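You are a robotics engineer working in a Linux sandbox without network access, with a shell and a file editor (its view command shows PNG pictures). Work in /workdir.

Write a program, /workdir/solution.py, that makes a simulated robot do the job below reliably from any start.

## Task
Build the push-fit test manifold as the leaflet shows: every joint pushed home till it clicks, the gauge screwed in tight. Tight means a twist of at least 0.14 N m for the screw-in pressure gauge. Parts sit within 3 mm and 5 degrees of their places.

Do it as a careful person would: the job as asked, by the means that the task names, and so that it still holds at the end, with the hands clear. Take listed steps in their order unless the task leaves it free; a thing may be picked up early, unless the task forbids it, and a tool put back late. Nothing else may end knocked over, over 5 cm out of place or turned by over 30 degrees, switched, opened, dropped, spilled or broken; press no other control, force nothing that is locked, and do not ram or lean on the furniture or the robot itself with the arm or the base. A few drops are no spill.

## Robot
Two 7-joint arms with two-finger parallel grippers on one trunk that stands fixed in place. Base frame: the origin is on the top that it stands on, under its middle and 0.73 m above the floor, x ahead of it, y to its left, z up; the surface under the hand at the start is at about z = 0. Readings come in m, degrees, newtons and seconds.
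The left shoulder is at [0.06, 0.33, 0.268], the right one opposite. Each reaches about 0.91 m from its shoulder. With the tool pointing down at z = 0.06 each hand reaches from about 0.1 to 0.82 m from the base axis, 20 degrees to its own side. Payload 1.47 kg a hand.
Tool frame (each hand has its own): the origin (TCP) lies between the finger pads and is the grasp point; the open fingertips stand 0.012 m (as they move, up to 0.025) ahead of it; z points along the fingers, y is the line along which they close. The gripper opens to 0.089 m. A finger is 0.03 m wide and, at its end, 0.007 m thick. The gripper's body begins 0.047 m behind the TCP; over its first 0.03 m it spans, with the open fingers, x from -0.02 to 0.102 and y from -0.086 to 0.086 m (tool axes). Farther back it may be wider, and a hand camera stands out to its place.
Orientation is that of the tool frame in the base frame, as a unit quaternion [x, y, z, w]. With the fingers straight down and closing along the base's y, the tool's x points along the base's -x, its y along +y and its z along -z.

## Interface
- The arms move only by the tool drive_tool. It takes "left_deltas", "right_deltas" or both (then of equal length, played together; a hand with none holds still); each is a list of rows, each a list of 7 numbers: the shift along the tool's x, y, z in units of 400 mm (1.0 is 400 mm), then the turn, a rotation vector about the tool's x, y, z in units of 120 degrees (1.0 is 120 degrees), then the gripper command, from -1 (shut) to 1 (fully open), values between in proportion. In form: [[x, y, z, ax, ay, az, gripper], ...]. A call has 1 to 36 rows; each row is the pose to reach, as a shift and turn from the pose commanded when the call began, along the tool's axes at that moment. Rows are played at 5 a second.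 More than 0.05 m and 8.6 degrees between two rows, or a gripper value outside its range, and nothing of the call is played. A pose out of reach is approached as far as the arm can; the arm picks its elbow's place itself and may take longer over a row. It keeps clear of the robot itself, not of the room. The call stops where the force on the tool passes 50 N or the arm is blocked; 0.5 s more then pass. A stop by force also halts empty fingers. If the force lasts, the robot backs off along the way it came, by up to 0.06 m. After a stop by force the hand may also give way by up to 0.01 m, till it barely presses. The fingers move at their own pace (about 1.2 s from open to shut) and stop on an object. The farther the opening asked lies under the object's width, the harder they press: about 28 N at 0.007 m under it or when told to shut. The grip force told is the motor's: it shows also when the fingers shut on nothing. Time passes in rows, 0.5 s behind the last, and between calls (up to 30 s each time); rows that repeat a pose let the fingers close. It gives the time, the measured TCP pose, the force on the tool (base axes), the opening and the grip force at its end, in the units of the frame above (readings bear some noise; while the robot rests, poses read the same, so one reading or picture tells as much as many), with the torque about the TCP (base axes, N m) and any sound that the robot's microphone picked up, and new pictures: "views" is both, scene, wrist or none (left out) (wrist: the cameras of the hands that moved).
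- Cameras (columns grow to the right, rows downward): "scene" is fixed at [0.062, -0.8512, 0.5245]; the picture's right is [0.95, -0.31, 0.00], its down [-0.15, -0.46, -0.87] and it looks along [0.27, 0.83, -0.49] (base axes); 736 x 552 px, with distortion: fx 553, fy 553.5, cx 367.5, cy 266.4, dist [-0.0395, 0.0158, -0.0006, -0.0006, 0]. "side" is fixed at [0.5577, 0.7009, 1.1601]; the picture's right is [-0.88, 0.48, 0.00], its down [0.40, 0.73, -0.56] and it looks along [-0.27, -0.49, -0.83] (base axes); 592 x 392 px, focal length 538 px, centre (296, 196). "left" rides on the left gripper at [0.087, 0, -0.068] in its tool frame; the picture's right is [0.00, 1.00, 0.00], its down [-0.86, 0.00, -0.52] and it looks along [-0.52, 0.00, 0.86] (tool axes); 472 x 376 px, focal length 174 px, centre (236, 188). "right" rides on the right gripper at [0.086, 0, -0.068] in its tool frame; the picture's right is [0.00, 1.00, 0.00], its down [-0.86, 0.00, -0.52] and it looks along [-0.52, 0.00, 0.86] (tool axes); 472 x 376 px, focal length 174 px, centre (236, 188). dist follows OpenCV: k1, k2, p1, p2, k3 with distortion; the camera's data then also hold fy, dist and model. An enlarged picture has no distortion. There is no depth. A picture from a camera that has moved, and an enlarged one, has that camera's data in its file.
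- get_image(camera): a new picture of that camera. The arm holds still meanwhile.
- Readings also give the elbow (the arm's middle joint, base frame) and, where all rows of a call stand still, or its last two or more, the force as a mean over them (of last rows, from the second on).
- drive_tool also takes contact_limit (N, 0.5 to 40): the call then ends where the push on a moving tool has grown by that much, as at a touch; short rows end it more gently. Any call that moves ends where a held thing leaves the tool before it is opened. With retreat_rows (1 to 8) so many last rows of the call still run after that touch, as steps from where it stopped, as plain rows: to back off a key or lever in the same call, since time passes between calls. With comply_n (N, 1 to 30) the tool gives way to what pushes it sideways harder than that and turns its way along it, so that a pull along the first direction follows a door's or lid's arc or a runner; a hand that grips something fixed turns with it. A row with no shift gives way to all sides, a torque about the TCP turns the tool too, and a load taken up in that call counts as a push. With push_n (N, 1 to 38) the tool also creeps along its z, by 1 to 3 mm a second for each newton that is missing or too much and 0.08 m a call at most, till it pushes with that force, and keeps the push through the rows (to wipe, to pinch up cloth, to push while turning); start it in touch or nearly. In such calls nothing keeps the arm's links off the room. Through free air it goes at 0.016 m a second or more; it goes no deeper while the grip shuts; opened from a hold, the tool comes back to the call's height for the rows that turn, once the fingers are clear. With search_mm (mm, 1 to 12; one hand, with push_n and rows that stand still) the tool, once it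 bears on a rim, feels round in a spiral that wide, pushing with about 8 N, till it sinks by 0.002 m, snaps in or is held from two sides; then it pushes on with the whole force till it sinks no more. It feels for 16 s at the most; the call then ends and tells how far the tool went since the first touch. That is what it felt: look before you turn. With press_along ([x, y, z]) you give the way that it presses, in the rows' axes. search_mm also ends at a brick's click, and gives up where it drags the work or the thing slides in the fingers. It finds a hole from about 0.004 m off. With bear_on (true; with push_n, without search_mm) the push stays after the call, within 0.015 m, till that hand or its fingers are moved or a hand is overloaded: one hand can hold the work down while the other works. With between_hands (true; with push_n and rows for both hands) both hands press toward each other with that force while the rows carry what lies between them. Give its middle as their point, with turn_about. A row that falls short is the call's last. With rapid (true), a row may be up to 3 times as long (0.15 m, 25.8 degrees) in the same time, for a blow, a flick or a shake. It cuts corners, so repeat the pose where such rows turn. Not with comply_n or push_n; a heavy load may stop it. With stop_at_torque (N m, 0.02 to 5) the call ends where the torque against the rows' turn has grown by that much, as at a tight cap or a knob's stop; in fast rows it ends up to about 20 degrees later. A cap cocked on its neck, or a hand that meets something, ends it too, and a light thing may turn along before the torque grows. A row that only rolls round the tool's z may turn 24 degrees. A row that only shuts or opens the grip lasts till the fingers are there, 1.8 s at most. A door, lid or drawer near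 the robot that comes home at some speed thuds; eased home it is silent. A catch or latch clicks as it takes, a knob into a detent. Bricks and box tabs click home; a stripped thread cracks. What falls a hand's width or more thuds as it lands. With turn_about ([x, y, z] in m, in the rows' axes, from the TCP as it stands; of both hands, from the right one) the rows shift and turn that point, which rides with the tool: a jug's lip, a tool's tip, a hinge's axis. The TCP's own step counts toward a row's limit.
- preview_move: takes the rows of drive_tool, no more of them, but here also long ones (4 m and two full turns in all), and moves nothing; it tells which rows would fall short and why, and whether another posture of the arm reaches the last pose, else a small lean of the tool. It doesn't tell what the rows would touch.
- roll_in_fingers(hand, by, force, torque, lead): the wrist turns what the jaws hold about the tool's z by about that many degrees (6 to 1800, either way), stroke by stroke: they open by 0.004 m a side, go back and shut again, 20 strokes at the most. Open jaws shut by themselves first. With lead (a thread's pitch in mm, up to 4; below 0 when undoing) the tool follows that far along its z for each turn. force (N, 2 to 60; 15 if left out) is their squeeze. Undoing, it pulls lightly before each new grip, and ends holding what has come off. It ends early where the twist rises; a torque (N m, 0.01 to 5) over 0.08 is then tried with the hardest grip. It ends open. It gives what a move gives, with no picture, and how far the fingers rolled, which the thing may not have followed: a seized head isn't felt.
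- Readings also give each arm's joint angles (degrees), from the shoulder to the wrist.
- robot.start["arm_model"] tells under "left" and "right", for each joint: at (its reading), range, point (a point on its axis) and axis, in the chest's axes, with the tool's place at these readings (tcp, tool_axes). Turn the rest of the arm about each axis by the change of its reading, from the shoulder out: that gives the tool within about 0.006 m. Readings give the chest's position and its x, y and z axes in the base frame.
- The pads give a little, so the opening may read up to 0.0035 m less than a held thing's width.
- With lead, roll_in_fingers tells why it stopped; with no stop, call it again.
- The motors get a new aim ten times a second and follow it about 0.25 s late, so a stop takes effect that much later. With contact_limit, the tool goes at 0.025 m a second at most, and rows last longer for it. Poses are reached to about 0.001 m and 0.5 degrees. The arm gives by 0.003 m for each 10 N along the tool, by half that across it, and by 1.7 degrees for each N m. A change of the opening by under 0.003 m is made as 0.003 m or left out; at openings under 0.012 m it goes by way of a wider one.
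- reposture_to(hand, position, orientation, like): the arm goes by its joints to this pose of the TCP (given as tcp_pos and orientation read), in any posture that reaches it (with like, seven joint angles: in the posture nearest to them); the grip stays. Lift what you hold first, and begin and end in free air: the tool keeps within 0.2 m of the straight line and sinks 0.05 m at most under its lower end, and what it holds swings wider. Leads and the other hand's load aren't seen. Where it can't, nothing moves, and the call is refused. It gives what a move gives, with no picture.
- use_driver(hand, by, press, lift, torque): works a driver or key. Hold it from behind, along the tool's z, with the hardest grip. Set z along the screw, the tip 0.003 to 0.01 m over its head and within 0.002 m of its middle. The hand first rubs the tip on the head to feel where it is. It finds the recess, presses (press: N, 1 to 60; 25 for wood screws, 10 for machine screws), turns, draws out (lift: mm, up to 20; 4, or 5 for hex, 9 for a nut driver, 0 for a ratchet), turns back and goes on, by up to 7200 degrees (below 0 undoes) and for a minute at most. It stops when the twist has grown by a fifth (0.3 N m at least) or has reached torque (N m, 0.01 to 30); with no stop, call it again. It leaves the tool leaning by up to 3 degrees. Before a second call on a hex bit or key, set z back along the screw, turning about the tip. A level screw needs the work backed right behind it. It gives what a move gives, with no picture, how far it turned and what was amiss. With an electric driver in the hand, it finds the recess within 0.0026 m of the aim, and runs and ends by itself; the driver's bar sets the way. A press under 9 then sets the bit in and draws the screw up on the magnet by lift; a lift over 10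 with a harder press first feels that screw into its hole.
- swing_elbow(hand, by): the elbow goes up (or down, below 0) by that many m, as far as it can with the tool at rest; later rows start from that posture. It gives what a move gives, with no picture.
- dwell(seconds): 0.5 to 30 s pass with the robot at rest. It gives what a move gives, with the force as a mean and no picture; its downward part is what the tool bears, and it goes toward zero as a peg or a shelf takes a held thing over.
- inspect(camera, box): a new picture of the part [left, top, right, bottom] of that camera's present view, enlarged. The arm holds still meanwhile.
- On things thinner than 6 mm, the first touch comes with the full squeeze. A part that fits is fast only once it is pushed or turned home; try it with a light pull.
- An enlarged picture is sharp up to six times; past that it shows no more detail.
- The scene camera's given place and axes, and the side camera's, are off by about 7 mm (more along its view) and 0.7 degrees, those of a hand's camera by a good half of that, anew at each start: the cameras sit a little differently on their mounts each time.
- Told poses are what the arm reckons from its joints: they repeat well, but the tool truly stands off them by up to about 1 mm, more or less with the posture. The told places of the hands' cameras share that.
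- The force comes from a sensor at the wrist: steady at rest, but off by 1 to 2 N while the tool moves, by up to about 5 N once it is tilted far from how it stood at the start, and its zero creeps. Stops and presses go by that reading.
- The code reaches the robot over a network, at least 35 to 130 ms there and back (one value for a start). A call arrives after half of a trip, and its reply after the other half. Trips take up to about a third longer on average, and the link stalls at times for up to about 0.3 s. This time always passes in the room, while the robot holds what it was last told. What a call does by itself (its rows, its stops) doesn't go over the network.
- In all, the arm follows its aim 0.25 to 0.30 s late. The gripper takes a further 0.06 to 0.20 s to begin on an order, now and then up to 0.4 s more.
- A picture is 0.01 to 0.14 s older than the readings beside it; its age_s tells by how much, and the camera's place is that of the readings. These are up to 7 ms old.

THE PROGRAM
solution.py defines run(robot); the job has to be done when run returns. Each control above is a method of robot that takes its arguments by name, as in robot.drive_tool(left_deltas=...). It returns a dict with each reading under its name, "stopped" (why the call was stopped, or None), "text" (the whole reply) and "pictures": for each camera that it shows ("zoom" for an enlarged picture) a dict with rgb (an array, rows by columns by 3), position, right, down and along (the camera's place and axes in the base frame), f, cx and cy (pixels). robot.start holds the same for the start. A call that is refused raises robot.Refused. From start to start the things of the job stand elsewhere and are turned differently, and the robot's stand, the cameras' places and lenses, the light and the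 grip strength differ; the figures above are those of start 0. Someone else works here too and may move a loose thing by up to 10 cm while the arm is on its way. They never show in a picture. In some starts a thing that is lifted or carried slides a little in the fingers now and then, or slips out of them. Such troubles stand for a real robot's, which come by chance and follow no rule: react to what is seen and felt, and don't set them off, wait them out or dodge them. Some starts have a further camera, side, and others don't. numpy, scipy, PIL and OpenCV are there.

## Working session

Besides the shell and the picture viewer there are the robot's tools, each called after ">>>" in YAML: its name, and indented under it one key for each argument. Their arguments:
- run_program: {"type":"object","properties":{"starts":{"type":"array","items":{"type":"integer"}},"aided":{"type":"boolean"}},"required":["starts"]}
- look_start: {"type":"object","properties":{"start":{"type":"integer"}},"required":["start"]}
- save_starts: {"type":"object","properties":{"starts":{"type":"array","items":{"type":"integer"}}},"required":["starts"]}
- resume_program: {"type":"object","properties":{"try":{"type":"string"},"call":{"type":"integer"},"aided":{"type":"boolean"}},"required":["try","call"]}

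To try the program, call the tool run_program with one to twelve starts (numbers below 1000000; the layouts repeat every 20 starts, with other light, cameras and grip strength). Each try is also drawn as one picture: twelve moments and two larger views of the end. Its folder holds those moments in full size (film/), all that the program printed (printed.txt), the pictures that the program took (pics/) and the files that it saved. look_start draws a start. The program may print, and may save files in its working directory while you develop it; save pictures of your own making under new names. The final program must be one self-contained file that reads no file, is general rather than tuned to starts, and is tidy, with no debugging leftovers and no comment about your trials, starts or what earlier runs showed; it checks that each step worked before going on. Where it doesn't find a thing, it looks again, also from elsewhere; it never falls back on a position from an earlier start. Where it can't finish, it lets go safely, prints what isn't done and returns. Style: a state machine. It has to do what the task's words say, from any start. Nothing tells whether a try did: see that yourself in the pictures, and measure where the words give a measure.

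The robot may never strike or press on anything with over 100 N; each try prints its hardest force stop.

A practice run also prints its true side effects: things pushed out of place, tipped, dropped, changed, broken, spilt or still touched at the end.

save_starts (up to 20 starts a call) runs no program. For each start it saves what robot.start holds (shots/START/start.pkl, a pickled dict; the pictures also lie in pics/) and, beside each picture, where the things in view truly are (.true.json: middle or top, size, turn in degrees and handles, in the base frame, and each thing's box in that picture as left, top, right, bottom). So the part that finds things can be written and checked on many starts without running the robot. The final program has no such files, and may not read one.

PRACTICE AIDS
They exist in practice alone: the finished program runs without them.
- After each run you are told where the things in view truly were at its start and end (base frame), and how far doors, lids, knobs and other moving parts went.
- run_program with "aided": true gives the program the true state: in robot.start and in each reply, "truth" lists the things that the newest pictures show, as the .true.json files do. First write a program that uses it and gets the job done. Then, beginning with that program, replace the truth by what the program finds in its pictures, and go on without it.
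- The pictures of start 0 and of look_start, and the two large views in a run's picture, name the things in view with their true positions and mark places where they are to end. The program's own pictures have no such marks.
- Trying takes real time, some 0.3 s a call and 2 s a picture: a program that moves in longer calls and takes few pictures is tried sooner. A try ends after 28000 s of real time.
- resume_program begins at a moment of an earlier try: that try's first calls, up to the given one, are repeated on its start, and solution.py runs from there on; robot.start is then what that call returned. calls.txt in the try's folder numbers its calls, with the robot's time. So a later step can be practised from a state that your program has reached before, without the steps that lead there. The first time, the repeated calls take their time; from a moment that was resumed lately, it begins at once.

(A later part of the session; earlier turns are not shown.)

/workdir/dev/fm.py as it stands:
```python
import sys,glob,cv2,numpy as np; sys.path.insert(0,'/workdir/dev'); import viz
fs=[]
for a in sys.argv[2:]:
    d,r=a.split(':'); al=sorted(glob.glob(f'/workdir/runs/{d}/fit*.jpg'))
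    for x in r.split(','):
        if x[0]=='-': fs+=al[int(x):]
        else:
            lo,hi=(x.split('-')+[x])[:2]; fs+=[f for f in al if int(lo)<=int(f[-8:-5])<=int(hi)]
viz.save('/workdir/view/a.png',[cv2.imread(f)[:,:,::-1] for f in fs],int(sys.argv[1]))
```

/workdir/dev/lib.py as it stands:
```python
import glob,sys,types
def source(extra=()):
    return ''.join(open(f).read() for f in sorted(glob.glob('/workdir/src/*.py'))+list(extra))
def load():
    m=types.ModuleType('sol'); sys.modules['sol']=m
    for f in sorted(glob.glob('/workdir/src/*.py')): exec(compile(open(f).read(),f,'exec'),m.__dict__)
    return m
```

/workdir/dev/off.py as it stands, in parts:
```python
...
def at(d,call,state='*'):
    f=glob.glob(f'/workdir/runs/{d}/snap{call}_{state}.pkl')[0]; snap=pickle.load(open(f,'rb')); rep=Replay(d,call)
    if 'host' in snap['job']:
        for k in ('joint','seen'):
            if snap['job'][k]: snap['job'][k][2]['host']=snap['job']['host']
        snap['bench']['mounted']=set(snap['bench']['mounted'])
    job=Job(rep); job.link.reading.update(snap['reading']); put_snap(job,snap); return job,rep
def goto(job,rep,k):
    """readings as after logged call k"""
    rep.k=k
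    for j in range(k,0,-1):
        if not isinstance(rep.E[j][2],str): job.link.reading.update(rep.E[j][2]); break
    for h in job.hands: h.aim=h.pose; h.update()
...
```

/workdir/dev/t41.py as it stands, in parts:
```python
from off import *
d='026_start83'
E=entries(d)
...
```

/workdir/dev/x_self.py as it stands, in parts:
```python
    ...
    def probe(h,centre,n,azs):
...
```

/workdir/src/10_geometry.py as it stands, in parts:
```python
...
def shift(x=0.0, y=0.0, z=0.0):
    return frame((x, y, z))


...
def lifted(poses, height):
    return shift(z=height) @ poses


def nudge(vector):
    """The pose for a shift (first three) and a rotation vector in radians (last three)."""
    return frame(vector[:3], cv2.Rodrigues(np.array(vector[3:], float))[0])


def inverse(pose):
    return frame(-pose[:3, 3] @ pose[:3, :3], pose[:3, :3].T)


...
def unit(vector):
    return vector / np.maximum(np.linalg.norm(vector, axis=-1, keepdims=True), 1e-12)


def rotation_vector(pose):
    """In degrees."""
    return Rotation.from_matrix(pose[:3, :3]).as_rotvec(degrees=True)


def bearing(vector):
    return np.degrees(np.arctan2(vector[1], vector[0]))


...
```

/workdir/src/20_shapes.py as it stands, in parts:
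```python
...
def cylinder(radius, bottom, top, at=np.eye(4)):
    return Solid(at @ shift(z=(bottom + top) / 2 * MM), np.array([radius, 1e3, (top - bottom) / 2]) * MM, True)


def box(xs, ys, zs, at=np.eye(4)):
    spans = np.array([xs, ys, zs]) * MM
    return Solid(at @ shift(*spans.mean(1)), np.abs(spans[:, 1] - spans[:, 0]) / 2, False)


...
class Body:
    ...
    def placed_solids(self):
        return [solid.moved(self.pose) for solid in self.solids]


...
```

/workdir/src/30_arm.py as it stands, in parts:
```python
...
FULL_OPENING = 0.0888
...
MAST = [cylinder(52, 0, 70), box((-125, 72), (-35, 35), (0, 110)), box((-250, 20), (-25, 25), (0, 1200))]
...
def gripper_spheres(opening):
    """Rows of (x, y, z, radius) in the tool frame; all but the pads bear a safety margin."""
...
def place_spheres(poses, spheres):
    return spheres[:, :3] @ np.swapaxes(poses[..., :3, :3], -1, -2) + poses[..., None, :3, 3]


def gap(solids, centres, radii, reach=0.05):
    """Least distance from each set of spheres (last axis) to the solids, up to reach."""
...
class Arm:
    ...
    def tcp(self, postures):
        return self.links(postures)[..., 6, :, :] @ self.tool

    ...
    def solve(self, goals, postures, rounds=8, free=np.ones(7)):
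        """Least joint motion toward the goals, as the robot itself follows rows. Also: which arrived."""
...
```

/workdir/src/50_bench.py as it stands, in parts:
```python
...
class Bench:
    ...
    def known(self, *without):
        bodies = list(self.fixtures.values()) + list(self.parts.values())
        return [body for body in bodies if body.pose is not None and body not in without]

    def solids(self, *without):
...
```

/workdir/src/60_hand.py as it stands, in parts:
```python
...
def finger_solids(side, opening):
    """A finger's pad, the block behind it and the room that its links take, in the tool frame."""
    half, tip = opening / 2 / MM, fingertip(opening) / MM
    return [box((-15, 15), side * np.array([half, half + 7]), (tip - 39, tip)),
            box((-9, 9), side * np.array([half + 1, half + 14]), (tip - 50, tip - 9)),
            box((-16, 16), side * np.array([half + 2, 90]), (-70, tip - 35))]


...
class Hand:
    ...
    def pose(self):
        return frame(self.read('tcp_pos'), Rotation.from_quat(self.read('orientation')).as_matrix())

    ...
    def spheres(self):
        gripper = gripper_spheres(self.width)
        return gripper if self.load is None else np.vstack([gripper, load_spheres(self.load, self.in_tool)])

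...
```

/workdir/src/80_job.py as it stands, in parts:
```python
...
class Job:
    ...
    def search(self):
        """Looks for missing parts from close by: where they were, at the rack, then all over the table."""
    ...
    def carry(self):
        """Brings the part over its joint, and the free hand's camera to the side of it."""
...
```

```bash
cd /workdir/dev; cat > t42.py <<'E'
from off import *
job,rep=at('026_start83',70,'grip')
out=pickle.load(open('/workdir/runs/027_start83/probe.pkl','rb'))
rows=[]
for side,centre,p0,po,w,op,poses,text in out:
    m=re.search(r'\(row (\d+): ([^;]*); short by ([\d.]+) m and ([\d.]+)',text)
    if not m or int(m[1])<3 or 'meet' not in m[2]: continue
    h=job.hands[side=='left']; k=int(m[1])-1; short=float(m[3])
    d=unit((poses[0]-poses[1])[:3,3]); lim=shift(*d*short)@poses[k]
    # follow
    p=p0[None]; st=h.arm.tcp(p0); tw=np.radians(rotation_vector(inverse(st)@poses[0]))
    for s in np.linspace(0,1,15): p,_=h.arm.solve((shift(*(poses[0]-st)[:3,3]*s)@st@nudge(np.r_[0,0,0,tw*s]))[None],p,3)
    for q in poses[:k:3]+[lim]: p,ok=h.arm.solve(q[None],p,4)
    p=p[0]
    res=[]
    col=job.hands[0].arm.column if centre[1] else MAST
    for ww in (w,op):
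        sp=gripper_spheres(ww); c=place_spheres(lim,sp)
        g=np.array([gap(col,c[i][None],sp[i,3],0.2) for i in range(len(sp))]); i=g.argmin(); res.append((g[i],sp[i],c[i]))
    cs,rs=h.arm.spheres(p); g2=np.array([gap(col,cs[j][None],rs[j],.3) if j>5 else 1 for j in range(len(rs))])
    oc,orr=(h.other.arm.spheres(po) if side=='left' else (cs[:6],rs[:6]))
    dh=np.linalg.norm(c[:,None]-oc[None],axis=-1)-sp[:,3:]-orr[None]; ii=np.unravel_index(dh.argmin(),dh.shape)
    dd=np.linalg.norm(cs[7:,None]-oc[None],axis=-1)-rs[7:,None]-orr[None]
    rows.append((side,centre[1],m[2][-10:],res[0][0],f'{side} {centre[1]} {m[2][-10:]} op {op:.2f} col {res[0][0]*1000:4.0f} {res[1][0]*1000:4.0f} sph {np.round(res[1][1]*1000)} z {res[1][2][2]*1000:.0f} | armcol {g2.min()*1000:.0f} {g2.argmin()} | hand-arm {dh.min()*1000:.0f} {np.round(sp[ii[0]]*1000)} {ii[1]} | arm-arm {dd.min()*1000:.0f}'))
print(len(rows),w)
for r in sorted(rows): print(re.sub(r' +',' ',r[-1]))
E
python t42.py | awk '{print}' | cut -c1-150 | awk 'NR%2==1'
```

```text
138 0.0888
left -0.33 other arm op 0.09 col -6 -6 sph [ 94. 0. -82. 27.] z 197 | armcol 100 12 | hand-arm -4 [ 94. 0. -82. 27.] 0 | arm-arm 35
left -0.33 other arm op 0.02 col 8 8 sph [ 94. 0. -82. 27.] z 199 | armcol 68 12 | hand-arm 3 [ 0. 15. -140. 44.] 0 | arm-arm 17
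left -0.33 other arm op 0.02 col 12 12 sph [ -43. 0. -103. 29.] z 211 | armcol 26 11 | hand-arm -5 [ -43. 0. -103. 29.] 0 | arm-arm -10
left -0.33 other arm op 0.02 col 19 19 sph [ 94. 0. -82. 27.] z 198 | armcol 149 12 | hand-arm -5 [ 94. 0. -82. 27.] 0 | arm-arm 87
left -0.33 other arm op 0.09 col 22 22 sph [ 94. 0. -82. 27.] z 78 | armcol 60 13 | hand-arm 36 [ 0. 0. -180. 52.] 0 | arm-arm -3
left -0.33 other arm op 0.02 col 33 33 sph [ 94. 0. -82. 27.] z 213 | armcol 78 12 | hand-arm 4 [ 0. 15. -140. 44.] 0 | arm-arm 26
left -0.33 other arm op 0.09 col 33 33 sph [ -43. 0. -103. 29.] z 208 | armcol 66 12 | hand-arm -2 [ -43. 0. -103. 29.] 0 | arm-arm 17
left -0.33 other arm op 0.09 col 36 36 sph [ 94. 0. -82. 27.] z 136 | armcol 34 13 | hand-arm 3 [ 0. 0. -180. 52.] 0 | arm-arm -7
left -0.33 other arm op 0.02 col 37 37 sph [ 94. 0. -82. 27.] z 225 | armcol 170 12 | hand-arm -3 [ 94. 0. -82. 27.] 0 | arm-arm 107
left -0.33 other arm op 0.02 col 39 39 sph [ -43. 0. -103. 29.] z 146 | armcol 30 11 | hand-arm 9 [ 0. 0. -180. 52.] 0 | arm-arm -31
left -0.33 other arm op 0.09 col 40 26 sph [ 0. 77. -61. 11.] z 138 | armcol 60 12 | hand-arm 4 [ 0. 0. -180. 52.] 0 | arm-arm -1
left -0.33 other arm op 0.09 col 44 44 sph [ 94. 0. -82. 27.] z 165 | armcol 46 12 | hand-arm 5 [ 0. 0. -180. 52.] 0 | arm-arm 6
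left -0.33 other arm op 0.04 col 45 45 sph [ -43. 0. -103. 29.] z 118 | armcol 21 11 | hand-arm 35 [ 0. 0. -180. 52.] 0 | arm-arm -37
left -0.33 other arm op 0.04 col 53 53 sph [ 0. 65. -49. 11.] z 87 | armcol 58 13 | hand-arm 10 [ 0. 0. -180. 52.] 0 | arm-arm -5
left -0.33 other arm op 0.09 col 56 56 sph [ 0. 15. -140. 44.] z 135 | armcol 23 11 | hand-arm 46 [ 0. 0. -180. 52.] 0 | arm-arm -27
left -0.33 other arm op 0.04 col 58 58 sph [ 0. 0. -180. 52.] z 254 | armcol 21 13 | hand-arm 0 [ 0. 0. -180. 52.] 0 | arm-arm -15
left -0.33 other arm op 0.04 col 59 58 sph [ 0. 65. -49. 11.] z 130 | armcol 72 12 | hand-arm 20 [ 0. 0. -180. 52.] 1 | arm-arm 3
left -0.33 other arm op 0.04 col 61 61 sph [ 0. 0. -180. 52.] z 245 | armcol 35 13 | hand-arm 15 [ 0. 0. -180. 52.] 0 | arm-arm -8
left -0.33 other arm op 0.09 col 77 77 sph [ 0. 15. -140. 44.] z 220 | armcol 68 13 | hand-arm 17 [ 0. 0. -180. 52.] 0 | arm-arm -1
left -0.33 other arm op 0.02 col 78 78 sph [ 0. 15. -140. 44.] z 244 | armcol 70 12 | hand-arm 14 [ 0. 0. -180. 52.] 1 | arm-arm -1
left -0.33 bot's body op 0.09 col 6 6 sph [ 94. 0. -82. 27.] z 175 | armcol 94 11 | hand-arm 15 [ 94. 0. -82. 27.] 0 | arm-arm 40
left -0.33 bot's body op 0.02 col 7 7 sph [ 94. 0. -82. 27.] z 170 | armcol 90 12 | hand-arm 18 [ 94. 0. -82. 27.] 0 | arm-arm 30
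left -0.33 bot's body op 0.02 col 8 11 sph [ 0. 60. -44. 11.] z 92 | armcol 76 12 | hand-arm 22 [ 94. 0. -82. 27.] 0 | arm-arm 50
left -0.33 bot's body op 0.02 col 9 9 sph [ 94. 0. -82. 27.] z 174 | armcol 82 12 | hand-arm 11 [ 0. 0. -180. 52.] 0 | arm-arm 15
left -0.33 bot's body op 0.04 col 11 11 sph [ 94. 0. -82. 27.] z 166 | armcol 92 12 | hand-arm 41 [ 0. 0. -180. 52.] 0 | arm-arm 37
left -0.33 bot's body op 0.02 col 12 17 sph [ 0. 60. -44. 11.] z 61 | armcol 38 12 | hand-arm 44 [ 0. 0. -180. 52.] 0 | arm-arm 28
left -0.33 bot's body op 0.02 col 13 18 sph [ 0. 60. -44. 11.] z 54 | armcol 44 12 | hand-arm 61 [ 0. 0. -180. 52.] 0 | arm-arm 56
left -0.33 bot's body op 0.04 col 13 13 sph [12. 24. 20. 4.] z 14 | armcol 47 12 | hand-arm 15 [ 0. 0. -180. 52.] 0 | arm-arm 1
left -0.33 bot's body op 0.09 col 16 12 sph [-12. 48. 9. 4.] z 32 | armcol 96 12 | hand-arm 48 [ 0. 0. -180. 52.] 0 | arm-arm 34
left -0.33 bot's body op 0.09 col 17 3 sph [-12. 48. 9. 4.] z 15 | armcol 50 11 | hand-arm 50 [ 0. 0. -180. 52.] 0 | arm-arm -2
left -0.33 bot's body op 0.09 col 24 12 sph [ 4. -48. 9. 4.] z 22 | armcol 82 12 | hand-arm 32 [ 0. 0. -180. 52.] 0 | arm-arm 26
left -0.33 bot's body op 0.04 col 27 27 sph [ 0. 65. -49. 11.] z 113 | armcol 83 11 | hand-arm 22 [ -43. 0. -103. 29.] 0 | arm-arm 28
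left -0.33 bot's body op 0.02 col 29 36 sph [-12. 14. 21. 4.] z 48 | armcol 107 11 | hand-arm 40 [ -43. 0. -103. 29.] 0 | arm-arm 47
right -0.33 bot's body op 0.04 col 0 0 sph [ 94. 0. -82. 27.] z 179 | armcol 42 9 | hand-arm 61 [ 94. 0. -82. 27.] 0 | arm-arm -14
right -0.33 bot's body op 0.09 col 2 2 sph [ 94. 0. -82. 27.] z 187 | armcol -17 11 | hand-arm 56 [ 94. 0. -82. 27.] 0 | arm-arm -14
right -0.33 bot's body op 0.02 col 3 3 sph [ 94. 0. -82. 27.] z 170 | armcol 51 9 | hand-arm 62 [ 94. 0. -82. 27.] 0 | arm-arm -14
right -0.33 bot's body op 0.02 col 9 19 sph [-12. 14. 21. 4.] z 4 | armcol 26 9 | hand-arm 147 [ -43. 0. -103. 29.] 0 | arm-arm -14
right -0.33 bot's body op 0.02 col 10 27 sph [ 0. 60. -44. 11.] z 144 | armcol -49 11 | hand-arm 58 [ 0. 15. -140. 44.] 0 | arm-arm -14
right -0.33 bot's body op 0.02 col 14 29 sph [ 0. 60. -44. 11.] z 111 | armcol -24 10 | hand-arm 92 [ -43. 0. -103. 29.] 0 | arm-arm -14
right -0.33 bot's body op 0.04 col 16 24 sph [ 0. 65. -49. 11.] z 110 | armcol -4 10 | hand-arm 101 [ 0. 15. -140. 44.] 0 | arm-arm -14
right -0.33 bot's body op 0.04 col 18 30 sph [ 0. 65. -49. 11.] z 121 | armcol 13 10 | hand-arm 108 [ 0. 15. -140. 44.] 0 | arm-arm -14
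right -0.33 bot's body op 0.09 col 19 19 sph [ 0. 77. -61. 11.] z 128 | armcol -22 11 | hand-arm 96 [ 0. 15. -140. 44.] 0 | arm-arm -14
right -0.33 bot's body op 0.02 col 19 35 sph [ 0. 60. -44. 11.] z 141 | armcol -33 11 | hand-arm 87 [ 0. 15. -140. 44.] 0 | arm-arm -14
right -0.33 bot's body op 0.09 col 20 20 sph [-12. 48. 9. 4.] z 23 | armcol 54 9 | hand-arm 171 [ -43. 0. -103. 29.] 0 | arm-arm -14
right -0.33 bot's body op 0.04 col 22 22 sph [ 94. 0. -82. 27.] z 165 | armcol 59 9 | hand-arm 108 [ 94. 0. -82. 27.] 0 | arm-arm -14
right -0.33 bot's body op 0.09 col 23 23 sph [ 0. 77. -61. 11.] z 98 | armcol -19 10 | hand-arm 102 [ 0. 0. -180. 52.] 0 | arm-arm -14
right -0.33 bot's body op 0.04 col 23 18 sph [-12. -24. 20. 4.] z 93 | armcol 68 9 | hand-arm 116 [ -43. 0. -103. 29.] 0 | arm-arm -14
right -0.33 bot's body op 0.04 col 24 32 sph [ 0. 65. -49. 11.] z 56 | armcol -16 11 | hand-arm 99 [ 0. 0. -180. 52.] 0 | arm-arm -14
right -0.33 bot's body op 0.04 col 25 36 sph [-12. -24. 20. 4.] z 26 | armcol 64 9 | hand-arm 163 [ -43. 0. -103. 29.] 0 | arm-arm -14
right -0.33 bot's body op 0.04 col 27 29 sph [ 0. 65. -49. 11.] z 123 | armcol 18 11 | hand-arm 105 [ -43. 0. -103. 29.] 0 | arm-arm -14
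right -0.33 bot's body op 0.09 col 28 28 sph [ 0. 77. -61. 11.] z 75 | armcol 38 9 | hand-arm 140 [ 0. 0. -180. 52.] 0 | arm-arm -14
right -0.33 bot's body op 0.09 col 34 34 sph [-12. 48. 9. 4.] z 66 | armcol 29 11 | hand-arm 110 [ -43. 0. -103. 29.] 0 | arm-arm -14
right -0.33 bot's body op 0.04 col 43 53 sph [ 0. 65. -49. 11.] z 63 | armcol -32 11 | hand-arm 109 [ 0. 0. -180. 52.] 0 | arm-arm -14
right -0.33 bot's body op 0.09 col 44 44 sph [ 94. 0. -82. 27.] z 114 | armcol -16 11 | hand-arm 114 [ 0. 0. -180. 52.] 0 | arm-arm -14
right -0.33 bot's body op 0.09 col 55 55 sph [ 0. 77. -61. 11.] z 98 | armcol -22 10 | hand-arm 109 [ 0. 0. -180. 52.] 0 | arm-arm -14
right -0.33 bot's body op 0.02 col 59 71 sph [ 0. 15. -140. 44.] z 175 | armcol -21 11 | hand-arm 125 [ 0. 0. -180. 52.] 0 | arm-arm -14
right -0.33 bot's body op 0.04 col 81 81 sph [ 0. 0. -180. 52.] z 209 | armcol -8 11 | hand-arm 99 [ 0. 0. -180. 52.] 0 | arm-arm -14
right 0.0 bot's body op 0.02 col -39 -39 sph [ 0. 15. -140. 44.] z 185 | armcol -55 11 | hand-arm 141 [ 94. 0. -82. 27.] 0 | arm-arm -14
right 0.0 bot's body op 0.02 col -35 -35 sph [ -43. 0. -103. 29.] z 81 | armcol -51 13 | hand-arm 176 [ 94. 0. -82. 27.] 0 | arm-arm -14
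right 0.0 bot's body op 0.04 col -27 -20 sph [12. 24. 20. 4.] z 81 | armcol 41 11 | hand-arm 187 [ 94. 0. -82. 27.] 0 | arm-arm -14
right 0.0 bot's body op 0.09 col -26 -26 sph [ 0. 0. -180. 52.] z 208 | armcol -49 13 | hand-arm 165 [ 94. 0. -82. 27.] 0 | arm-arm -14
right 0.0 bot's body op 0.09 col -21 -22 sph [-12. 48. 9. 4.] z 92 | armcol -4 11 | hand-arm 156 [ 94. 0. -82. 27.] 0 | arm-arm -14
right 0.0 bot's body op 0.02 col -21 -12 sph [ 0. -35. -28. 11.] z 32 | armcol 48 11 | hand-arm 231 [ 0. 0. -180. 52.] 0 | arm-arm -14
right 0.0 bot's body op 0.04 col -18 -18 sph [ -43. 0. -103. 29.] z 108 | armcol 28 12 | hand-arm 165 [ 0. 0. -180. 52.] 0 | arm-arm -14
right 0.0 bot's body op 0.04 col -17 -12 sph [ 0. 31. -19. 11.] z 106 | armcol -22 11 | hand-arm 170 [ 94. 0. -82. 27.] 0 | arm-arm -14
right 0.0 bot's body op 0.02 col -10 -2 sph [12. 14. 21. 4.] z 2 | armcol 64 11 | hand-arm 202 [ 94. 0. -82. 27.] 0 | arm-arm -14
right 0.0 bot's body op 0.09 col -3 -3 sph [-12. 48. 9. 4.] z 54 | armcol 90 11 | hand-arm 182 [ 0. 0. -180. 52.] 0 | arm-arm -14
right 0.0 bot's body op 0.09 col 45 45 sph [12. 48. 9. 4.] z 82 | armcol 158 11 | hand-arm 173 [ 94. 0. -82. 27.] 0 | arm-arm -14
right 0.0 bot's body op 0.02 col 97 92 sph [-12. 14. 21. 4.] z 58 | armcol 212 11 | hand-arm 120 [ 0. 0. -180. 52.] 0 | arm-arm -15
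```

```bash
cd /workdir/dev; cat > t43.py <<'E'
from off import *
job,rep=at('026_start83',70,'grip')
out=pickle.load(open('/workdir/runs/027_start83/probe.pkl','rb'))
D=[]
for side,centre,p0,po,w,op,poses,text in out:
    m=re.search(r'\(row (\d+): ([^;]*); short by ([\d.]+) m and ([\d.]+)',text)
    if not centre[1] or not m or int(m[1])<3 or 'body' not in m[2]: continue
    h=job.hands[side=='left']; k=int(m[1])-1; short=float(m[3])
    d=unit((poses[0]-poses[1])[:3,3]); lim=shift(*d*short)@poses[k]
    p=p0[None]; st=h.arm.tcp(p0); tw=np.radians(rotation_vector(inverse(st)@poses[0]))
    for s in np.linspace(0,1,15): p,_=h.arm.solve((shift(*(poses[0]-st)[:3,3]*s)@st@nudge(np.r_[0,0,0,tw*s]))[None],p,3)
    for q in poses[:k:3]+[lim]: p,ok=h.arm.solve(q[None],p,4)
    cs,rs=h.arm.spheres(p[0]); g2=gap(job.hands[0].arm.column,cs[8:],rs[8:],.3)
    if g2>0.04: D.append((side,w,op,lim,short))
print(len(D))
foot=shift(0.06,-0.33)
for name,mk in [('cyl',[cylinder(52,0,200,foot)]),('box',[box((-52,52),(-52,52),(0,200),foot)]),('box64',[box((-64,64),(-64,64),(0,200),foot)])]:
  for useop in (0,1):
    G=[]
    for side,w,op,lim,short in D:
        sp=gripper_spheres(op if useop else w); c=place_spheres(lim,sp)
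        g=np.array([gap(mk,c[i][None],sp[i,3],0.2) for i in range(len(sp))]); i=g.argmin()
        G.append((bearing(c[i]-foot[:3,3]),g[i]*1000,c[i][2]*1000,sp[i,3]*1000,side=='left',short*1000,op*1000,w*1000))
    G=np.array(G); s=G[:,3]<12
    print(name,useop,'fingers',s.sum(),G[s,1].mean().round(1),G[s,1].std().round(1),'others',G[~s,1].mean().round(1),G[~s,1].std().round(1))
    if name=='cyl' and useop==0: print(np.round(G[np.lexsort((G[:,0],s))]).astype(int))
E
python t43.py
```

```text
30
cyl 0 fingers 17 21.3 8.4 others 9.6 5.7
[[-45  22 165  27   0   4  40  89]
 [-21  11 166  27   1   6  40  38]
 [  9   9 174  27   1   7  20  38]
 [ 19   7 155  27   1   4  40  38]
 [ 23   6 175  27   1   5  88  38]
 [ 29  14 138  27   1   5  40  38]
 [ 31   7 170  27   1   4  20  38]
 [ 36  14 174  27   1   7  88  38]
 [ 38   0 179  27   0   8  40  89]
 [ 39   3 170  27   0   4  20  89]
 [ 42   9 159  27   1   7  88  38]
 [ 66  16 149  27   1   4  20  38]
 [ 86   5 121  27   1   4  20  38]
 [-52  27  36   4   0   6  40  89]
 [ -8  23 103   4   0   7  40  89]
 [  1  28 112  11   1   7  40  38]
 [ 17  29  24   4   0   3  88  89]
 [ 20  29   4   4   1   4  88  38]
 [ 22  13 105  11   1   3  20  38]
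 [ 26  26  66  11   1   6  40  38]
 [ 31  27  69  11   1   5  88  38]
 [ 40  30  49   4   1   6  20  38]
 [ 40  24  50  11   1   7  88  38]
 [ 47  25  22   4   1   6  88  38]
 [ 49  32 102  11   1   5  20  38]
 [ 58   8 136  11   1   6  40  38]
 [ 75  13  57  11   1   6  20  38]
 [ 88   8  96  11   1   6  20  38]
 [ 95   9  80  11   1   6  20  38]
 [101  12  95  11   1   5  40  38]]
cyl 1 fingers 17 20.4 9.5 others 9.6 5.7
box 0 fingers 18 10.9 6.9 others -2.5 7.7
box 1 fingers 17 10.8 7.8 others -1.6 7.9
box64 0 fingers 17 -2.1 7.4 others -14.1 8.2
box64 1 fingers 16 -2.1 7.6 others -13.4 8.3
```

```bash
cd /workdir/dev; cat >> t43.py <<'E'
print('---')
for name,mk in [('cyl',[cylinder(52,0,200,foot)]),('box',[box((-52,52),(-52,52),(0,200),foot)])]:
    G=[]
    for side,w,op,lim,short in D:
        sp=gripper_spheres(FULL_OPENING); c=place_spheres(lim,sp)
        g=np.array([gap(mk,c[i][None],sp[i,3],0.2) for i in range(len(sp))]); 
        pad=np.where(sp[:,3]<0.007,g,1).min(); kn=np.where((sp[:,3]>0.007)&(sp[:,3]<0.012),g,1).min(); rest=np.where(sp[:,3]>0.012,g,1).min(); i=g.argmin()
        G.append((bearing(c[i]-foot[:3,3]),pad*1000,kn*1000,rest*1000,c[i][2]*1000,sp[i,3]*1000,side=='left',op*1000,w*1000))
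    G=np.array(G); s=G[:,5]<12
    print(name,'fingers',s.sum(),G[s,1:3].min(1).mean().round(1),G[s,1:3].min(1).std().round(1))
    if name=='cyl': print(np.round(G[np.lexsort((G[:,0],s))]).astype(int))
E
python t43.py | sed -n '/---/,$p'
```

```text
---
cyl fingers 19 12.8 8.8
[[-45  34  59  22 165  27   0  40  89]
 [-21  43  59  11 166  27   1  40  38]
 [  9  37  51   9 174  27   1  20  38]
 [ 19  89 105   7 155  27   1  40  38]
 [ 23  62  79   6 175  27   1  88  38]
 [ 31  29  46   7 170  27   1  20  38]
 [ 36  46  73  14 174  27   1  88  38]
 [ 38  40  65   0 179  27   0  40  89]
 [ 39  40  67   3 170  27   0  20  89]
 [ 42  38  65   9 159  27   1  88  38]
 [ 86  76  85   5 121  27   1  20  38]
 [-52  27  37  55  36   4   0  40  89]
 [ -8  23  50  49 103   4   0  40  89]
 [  4  14  26  35  15   4   1  88  38]
 [ 17  29  39  57  24   4   0  88  89]
 [ 20  16  28  33  65   4   1  20  38]
 [ 21  25  24  44  69  11   1  40  38]
 [ 23  16  34  49  58   4   1  20  38]
 [ 28  14  24  38  70   4   1  40  38]
 [ 29  12  30  42  32   4   1  88  38]
 [ 30  32   2  34 115  11   1  20  38]
 [ 30  13  26  16  30   4   1  20  38]
 [ 49  38  15  45  60  11   1  88  38]
 [ 58  16  24  29  26   4   1  88  38]
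 [ 70  17   3  29 146  11   1  40  38]
 [ 76   9   9  28  62   7   1  40  38]
 [ 76   8  16  14  25   4   1  40  38]
 [ 78  34  -1  27  68  11   1  20  38]
 [ 99  17   3  29 105  11   1  20  38]
 [105  22   0  29  92  11   1  20  38]]
box fingers 18 4.8 8.8
```

```bash
cd /workdir; grep -n -B9 'met something' runs/026_start86/log.txt | sed 's/  */ /g' | cut -c1-260 | head -22; echo; grep -n -B7 'met something' runs/026_start92/log.txt | sed 's/  */ /g' | cut -c1-260 | head -54
```

```text
42- fit 3 yellow pipe support 0.67 moved [-0.1 -1.2 -0.2] [-0.2 -0.1 -0. ] at [149.9 39.2 7.4] lean 89.8
43- resemblance 0.56 approach
44-== grip yellow pipe call 53 pitch -105 [-22. 0. 8.] cost 3.93 left
45-54 drive l 5 t 128.1 [146.1 -11.9 64.4] F [ 0.4 -0.1 0. ] T [0.02 0.07 0.01] w 0.0221 0.0 
46- fit 4 yellow pipe support 0.79 moved [ 0.1 -0. 0.3] [-0.3 0.8 -0. ] at [145. -20.5 7.9] lean 90.3
47- fit 4 yellow pipe support 0.80 moved [ 0.1 -0. 0.3] [-0.3 0.8 -0. ] at [145. -20.5 7.9] lean 90.3
48- resemblance 0.56 grip
49-56 drive l 1 t 129.4 [145.8 -11.9 58.2] F [0.3 0. 0. ] T [0. 0.05 0. ] w 0.0221 0.1 
50-57 drive l 10 {'contact_limit': 6} t 131.9 [146. -12.5 36.4] F [-0.1 0.6 2.2] T [ 0.1 -0.03 0.04] w 0.0221 0.0 stopped in row 10 (left hand): the force on the tool changed by as much as was asked; the commanded pose now lies on the row's line, as far along 
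51:!! setback the fingers met something on their way down to the yellow pipe
--
64- fit 7 yellow pipe support 0.67 moved [-0.1 -1.3 -0.2] [-0.2 0.1 0. ] at [150.1 39.5 7.4] lean 89.8
65- resemblance 0.56 approach
66-== grip yellow pipe call 63 pitch -105 [-22. 0. 12.] cost 4.06 left
67-64 drive l 5 t 142.1 [146.2 -8.4 64.9] F [ 0.3 -0.3 -0.1] T [0.03 0.05 0.01] w 0.0221 0.1 
68- fit 8 yellow pipe support 0.79 moved [-0.1 0. 0.3] [-0.3 0.2 0. ] at [145. -20.2 7.9] lean 90.3
69- fit 8 yellow pipe support 0.80 moved [-0.1 0. 0.3] [-0.3 0.2 0. ] at [145. -20.2 7.9] lean 90.3
70- resemblance 0.56 grip
71-66 drive l 1 t 143.3 [146. -8.2 58.6] F [ 0.2 -0.2 -0.1] T [0.03 0.04 0. ] w 0.0221 0.0 
72-67 drive l 10 {'contact_limit': 6} t 145.9 [146.3 -8.2 36.5] F [0.5 0. 0.7] T [0.02 0.05 0.01] w 0.0221 0.0 stopped in row 10 (left hand): the force on the tool changed by as much as was asked; the commanded pose now lies on the row's line, as far along as 
73:!! setback the fingers met something on their way down to the yellow pipe
--

248-== grip yellow pipe call 182 pitch -105 [-22. 0. -4.] cost 4.75 right
249-183 drive r 5 t 397.6 [282.3 199.6 65.1] F [-0.4 -0.2 0.4] T [ 0.08 -0.04 0.02] w 0.0184 0.1 
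250- fit 42 yellow pipe support 0.76 moved [-0.1 -0.1 0.1] [1. 2.7 0.1] at [282. 196.4 7.7] lean 90.4
251- fit 42 yellow pipe support 0.76 moved [-0.1 -0.1 0.1] [1. 2.7 0.1] at [282. 196.4 7.7] lean 90.4
252- resemblance 0.53 grip
253-185 drive r 1 t 398.8 [282.8 200.4 58.3] F [-0.1 -0.4 0.4] T [0.11 0.01 0.01] w 0.0184 0.1 
254-186 drive r 10 {'contact_limit': 6} t 401.4 [282.9 200.4 36.2] F [-0.1 -0.3 0.8] T [0.01 0. 0.03] w 0.0184 0.0 stopped in row 10 (right hand): the force on the tool changed by as much as was asked; the commanded pose now lies on the row's line, as far alon
255:!! setback the fingers met something on their way down to the yellow pipe
--
270-== grip yellow pipe call 192 pitch -105 [-22. 0. -4.] cost 4.78 right
271-193 drive r 5 t 411.2 [283. 199.5 64.6] F [ 0. -0.5 0.2] T [0.11 0.03 0.01] w 0.0184 0.0 
272- fit 46 yellow pipe support 0.74 moved [-0.1 0.1 0.3] [1.3 4.1 0.1] at [282.1 196.4 7.9] lean 90.4
273- fit 46 yellow pipe support 0.76 moved [-0.1 0.1 0.3] [1.3 4.1 0.1] at [282.1 196.4 7.9] lean 90.4
274- resemblance 0.54 grip
275-195 drive r 1 t 412.5 [283.3 200.3 58.2] F [-0.1 0.2 -0.1] T [-0.02 0.02 0.02] w 0.0184 0.1 
276-196 drive r 10 {'contact_limit': 6} t 415.2 [283.3 200.6 35.8] F [ 0.5 -0.6 0.1] T [ 0.08 -0.05 0.04] w 0.0184 0.0 stopped in row 10 (right hand): the force on the tool changed by as much as was asked; the commanded pose now lies on the row's line, as far 
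277:!! setback the fingers met something on their way down to the yellow pipe
--
295-== grip yellow pipe call 205 pitch 135 [23. 0. -1.] cost 5.98 left
296-206 drive l 5 t 437.3 [281.8 197.4 65.2] F [-0.6 -0.3 0.9] T [ 0.1 -0.05 0.02] w 0.0192 0.0 
297- fit 50 yellow pipe support 0.78 moved [-0. 0.1 0.1] [0.7 2.4 0.1] at [281.6 196.6 7.7] lean 90.1
298- fit 50 yellow pipe support 0.78 moved [-0. 0.1 0.1] [0.7 2.4 0.1] at [281.6 196.6 7.7] lean 90.1
299- resemblance 0.52 grip
300-208 drive l 1 t 438.6 [281.9 197.4 58.4] F [-0.4 -0.4 1.1] T [ 0.13 -0.03 0.01] w 0.0192 0.1 
301-209 drive l 10 {'contact_limit': 6} t 441.3 [282.1 197.5 34. ] F [-0.5 -0.3 1.6] T [ 0.12 -0.03 0.01] w 0.0192 0.1 stopped in row 10 (left hand): the force on the tool changed by as much as was asked; the commanded pose now lies on the row's line, as far a
302:!! setback the fingers met something on their way down to the yellow pipe
--
328-== grip yellow pipe call 226 pitch -105 [-22. 0. -4.] cost 4.67 right
329-227 drive r 5 t 475.1 [282.1 199.8 64.8] F [0. 0.4 0.2] T [-0.03 0.04 0.02] w 0.0184 0.1 
330- fit 53 yellow pipe support 0.76 moved [ 0.1 -0.1 -0. ] [0.7 1.9 0.1] at [282. 196.3 7.6] lean 90.3
331- fit 53 yellow pipe support 0.77 moved [ 0.1 -0.1 -0. ] [0.7 1.9 0.1] at [282. 196.3 7.6] lean 90.3
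332- resemblance 0.53 grip
333-229 drive r 1 t 476.2 [283.4 199.7 58.4] F [ 0.5 -0.4 0.1] T [0.09 0.11 0. ] w 0.0184 0.1 
334-230 drive r 10 {'contact_limit': 6} t 479.0 [284.3 199.3 33.1] F [ 1.4 -0.6 -0.9] T [ 0.06 -0.1 0.06] w 0.018 0.1 stopped in row 10 (right hand): the force on the tool changed by as much as was asked; the commanded pose now lies on the row's line, as far a
335:!! setback the fingers met something on their way down to the yellow pipe
--
348-== grip yellow pipe call 236 pitch -105 [-22. 0. -4.] cost 4.79 right
349-237 drive r 5 t 488.7 [283.2 199.3 65.2] F [-0.1 -0.3 -0.1] T [0.07 0.02 0.02] w 0.0184 0.0 
350- fit 56 yellow pipe support 0.75 moved [-0.5 -0.1 -0.3] [0.6 2. 0.2] at [281.5 195.9 7.3] lean 90.1
351- fit 56 yellow pipe support 0.69 moved [-0.5 -0.1 -0.3] [0.6 2. 0.2] at [281.5 195.9 7.3] lean 90.1
352- resemblance 0.59 grip
353-239 drive r 1 t 489.9 [282.6 198.9 57.9] F [0.1 0.1 0. ] T [0.01 0.06 0. ] w 0.0184 0.1 
354-240 drive r 10 {'contact_limit': 6} t 492.4 [282.9 199.9 36.2] F [ 0.4 -0.1 0.8] T [0.04 0.01 0.03] w 0.0184 0.2 stopped in row 10 (right hand): the force on the tool changed by as much as was asked; the commanded pose now lies on the row's line, as far al
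355:!! setback the fingers met something on their way down to the yellow pipe
--
377-== grip yellow pipe call 253 pitch -105 [-22. 0. -4.] cost 4.56 right
378-254 drive r 5 t 515.9 [283.4 199.5 65.1] F [-0.3 -0.3 0.2] T [0.07 0. 0.02] w 0.0184 0.1 
379- fit 59 yellow pipe support 0.75 moved [-0.1 -0. 0.1] [0.7 1.8 0.1] at [281.9 196.3 7.7] lean 90.3
380- fit 59 yellow pipe support 0.76 moved [-0.1 -0. 0.1] [0.7 1.8 0.1] at [281.9 196.3 7.7] lean 90.3
381- resemblance 0.56 grip
382-256 drive r 1 t 517.2 [283.2 199.8 57.4] F [-0.6 0.1 0.1] T [ 0. -0.04 0.03] w 0.0184 0.0 
383-257 drive r 10 {'contact_limit': 6} t 520.0 [284.3 199.7 33.8] F [1.9 0. 0.2] T [ 0.01 -0.05 0.03] w 0.018 0.0 stopped in row 10 (right hand): the force on the tool changed by as much as was asked; the commanded pose now lies on the row's line, as far alon
384:!! setback the fingers met something on their way down to the yellow pipe
--
```

```bash
cd /workdir/dev; cat > t44.py <<'E'
from off import *
for d,c,k in [('026_start86',53,57),('026_start86',63,67),('026_start92',182,186),('026_start92',205,209),('026_start92',226,230),('026_start92',253,257)]:
    job,rep=at(d,c,'grip'); goto(job,rep,k); h=job.hand; M=job.bench.fixtures['manifold']
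    print(d,k,'M',np.round(M.pose[:3,3]*1000,1),'w',h.width,'tool z',np.round(h.pose[:3,2],2),'y',np.round(h.pose[:3,1],2))
    for dz in (0,-.003):
      for side in (-1,1):
        for j,s in enumerate(finger_solids(side,h.width)[:2]):
            cs=carry(lifted(h.pose,dz)@s.pose,np.array(list(itertools.product(*[np.linspace(-1,1,9)]*3)))*s.half)
            for b in job.bench.known(job.part):
                g=np.array([gap(b.placed_solids(),c[None],0.0) for c in cs]); i=g.argmin()
                if g[i]<0.004: print('  ',dz,side,j,b.name,round(g[i]*1000,1),np.round(cs[i]*1000,1),'in M',np.round(carry(inverse(M.pose),cs[i])*1000,1))
    sp=gripper_spheres(h.width); print('   spheres',gap(job.bench.solids(job.part)[1:],place_spheres(h.entered.goal,sp),sp[:,3]))
E
python t44.py; cd ..; python dev/fm.py 2 026_start86:3-4 026_start92:41-42
```

```text
026_start86 57 M [215.6   0.6  -0. ] w 0.0221 tool z [ 0.02  0.25 -0.97] y [-1.    0.08 -0.  ]
   0 -1 1 manifold 0.6 [171.1 -12.6  20.4] in M [-44.5 -13.2  20.4]
   -0.003 -1 1 manifold -0.2 [171.8  -4.   19.7] in M [-43.8  -4.6  19.7]
   spheres 0.0011880844831466675
026_start86 67 M [215.6   0.6  -0. ] w 0.0221 tool z [ 0.02  0.25 -0.97] y [-1.    0.08 -0.  ]
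   0 -1 1 manifold 0.3 [171.3 -10.5  20. ] in M [-44.3 -11.1  20. ]
   -0.003 -1 1 manifold -0.3 [172.   -1.8  19.3] in M [-43.7  -2.4  19.3]
   spheres 0.0014931866899132729
026_start92 186 M [215.1 100.6   0. ] w 0.0184 tool z [-0.05 -0.25 -0.97] y [ 0.97 -0.22  0.  ]
   0 -1 0 manifold 3.6 [262.5 183.6  15.8] in M [47.6 82.9 15.8]
   0 -1 1 manifold 0.9 [259.4 201.6  20.7] in M [ 44.6 100.8  20.7]
   -0.003 -1 0 manifold 3.6 [262.5 183.6  12.8] in M [47.6 82.9 12.8]
   -0.003 -1 1 manifold -0.6 [257.9 195.2  19.4] in M [43.1 94.5 19.4]
   spheres 0.0015651024878025055
026_start92 209 M [215.1 100.6   0. ] w 0.0192 tool z [-0.16 -0.69 -0.71] y [-0.97  0.22  0.  ]
   0 1 0 manifold 2.4 [260.7 178.9  21.6] in M [45.8 78.1 21.6]
   0 1 1 manifold -1.2 [257.6 196.5  18. ] in M [42.8 95.8 18. ]
   -0.003 1 0 manifold 1.8 [260.1 176.3  21.2] in M [45.3 75.5 21.2]
   -0.003 1 1 manifold -1.9 [256.9 193.4  18.1] in M [42.  92.6 18.1]
   spheres 0.0003031371161341667
026_start92 230 M [215.1 100.6   0. ] w 0.018 tool z [-0.05 -0.25 -0.97] y [ 0.97 -0.22  0.  ]
   0 -1 1 manifold 0.2 [259.1 192.   19.8] in M [44.2 91.2 19.8]
   -0.003 -1 1 manifold 0.2 [259.1 192.   16.8] in M [44.2 91.2 16.8]
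   spheres 0.001560574397444725
026_start92 257 M [215.1 100.6   0. ] w 0.018 tool z [-0.06 -0.25 -0.97] y [ 0.97 -0.22 -0.  ]
   0 -1 1 manifold 0.7 [259.5 194.5  20.1] in M [44.7 93.8 20.1]
   -0.003 -1 1 manifold 0.2 [259.  192.4  17.6] in M [44.2 91.6 17.6]
   spheres 0.0016654739156365395
```

View /workdir/view/a.png

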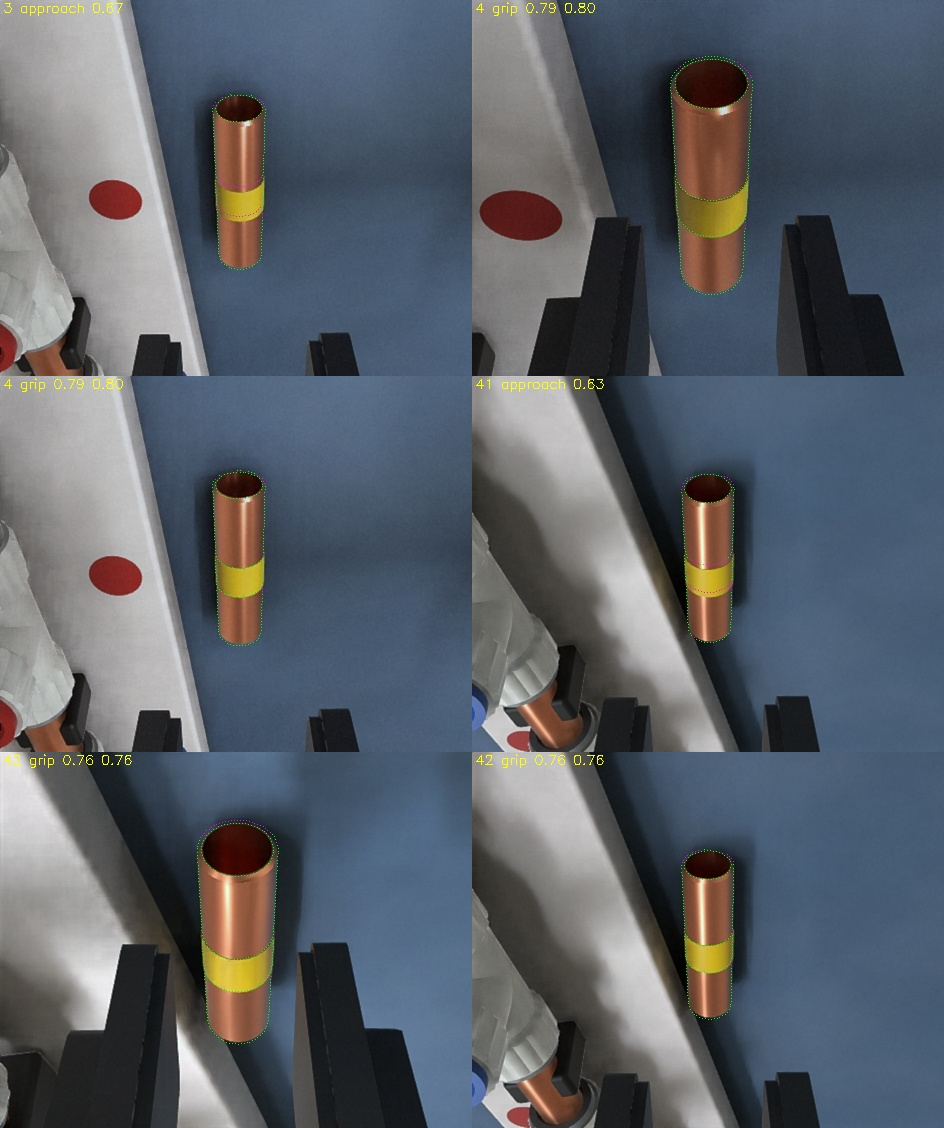

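```bash
cd /workdir; grep -n -B12 -m2 'red pipe has moved' runs/026_start92/log.txt | sed 's/  */ /g' | cut -c1-200; python dev/fm.py 3 026_start92:63-66
```

```text
412-271 drive r 1 t 544.0 [305.6 394.7 152.8] F [ 0.2 -0.2 0. ] T [-0.05 -0.03 0.06] w 0.0344 0.1 
413- fit 63 red pipe support 0.78 moved [ 0.1 0.4 -0.2] [ 0. -0.3 5.4] at [294.9 437.9 4.8] lean 0.3
414- resemblance 0.52 approach
415-273 repos r 0 t 547.2 [306.5 396.4 152.9] F [ 0.1 -0.1 0.3] T [-0.08 -0.04 0.04] w 0.0344 0.0 [ 68 49 -1 66 27 44 127] 
416-274 drive r 1 t 548.0 [306.3 396.4 152.7] F [ 0.2 -0.1 0.3] T [-0.09 -0.04 0.04] w 0.0344 0.0 
417- fit 64 red pipe support 0.78 moved [ 0. -0.3 -0.1] [-0. -0.1 1.1] at [295. 437.5 4.7] lean 0.4
418- resemblance 0.51 approach
419-== grip red pipe call 275 pitch -30 [-10. 0. 56.] cost 0.92 right
420-276 drive r 5 t 550.1 [297.6 427.2 95.7] F [-0.2 0.2 0.1] T [-0.11 -0.07 0.04] w 0.0344 0.0 
421- fit 65 red pipe support 0.70 moved [ 1.6 -6.2 1. ] [-0.1 -0.1 -1.9] at [296.6 431.3 5.7] lean 0.5
422- fit 65 red pipe support 0.72 moved [ 1.6 -6.2 1. ] [-0.1 -0.1 -1.9] at [296.6 431.3 5.7] lean 0.5
423- resemblance -0.16 grip
424:!! setback the red pipe has moved
--
426-278 drive r 4 t 552.1 [306.2 396. 152.9] F [ 0. -0.3 0.2] T [-0.04 -0.06 0.04] w 0.0344 0.1 
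427-== search red pipe call 278
428-== approach red pipe call 278
429-279 repos r 0 t 554.8 [306. 396.3 152.7] F [-0.1 -0.3 0. ] T [-0.03 -0.07 0.03] w 0.0344 0.0 [ 68 49 -1 66 27 44 127] 
430-280 drive r 1 t 555.6 [306. 396.3 152.7] F [ 0. -0.3 0. ] T [-0.03 -0.05 0.04] w 0.0344 0.0 
431- fit 66 red pipe support 0.79 moved [ 0.2 0.4 -0.1] [-0. -0. 0.2] at [295.2 437.9 4.5] lean 0.4
432- resemblance 0.51 approach
433-== grip red pipe call 281 pitch -30 [-10. 0. 56.] cost 0.92 right
434-282 drive r 5 t 557.6 [297.8 427.6 95.5] F [ 0.8 -0.1 -0.2] T [-0.07 0.04 0.08] w 0.0344 0.1 
435- fit 67 red pipe support 0.61 moved [ 1.1 -5.5 0.6] [-0.2 -0.1 -2.7] at [296.3 432.4 5.2] lean 0.6
436- fit 67 red pipe support 0.63 moved [ 1.1 -5.5 0.6] [-0.2 -0.1 -2.7] at [296.3 432.4 5.2] lean 0.6
437- resemblance -0.18 grip
438:!! setback the red pipe has moved
```

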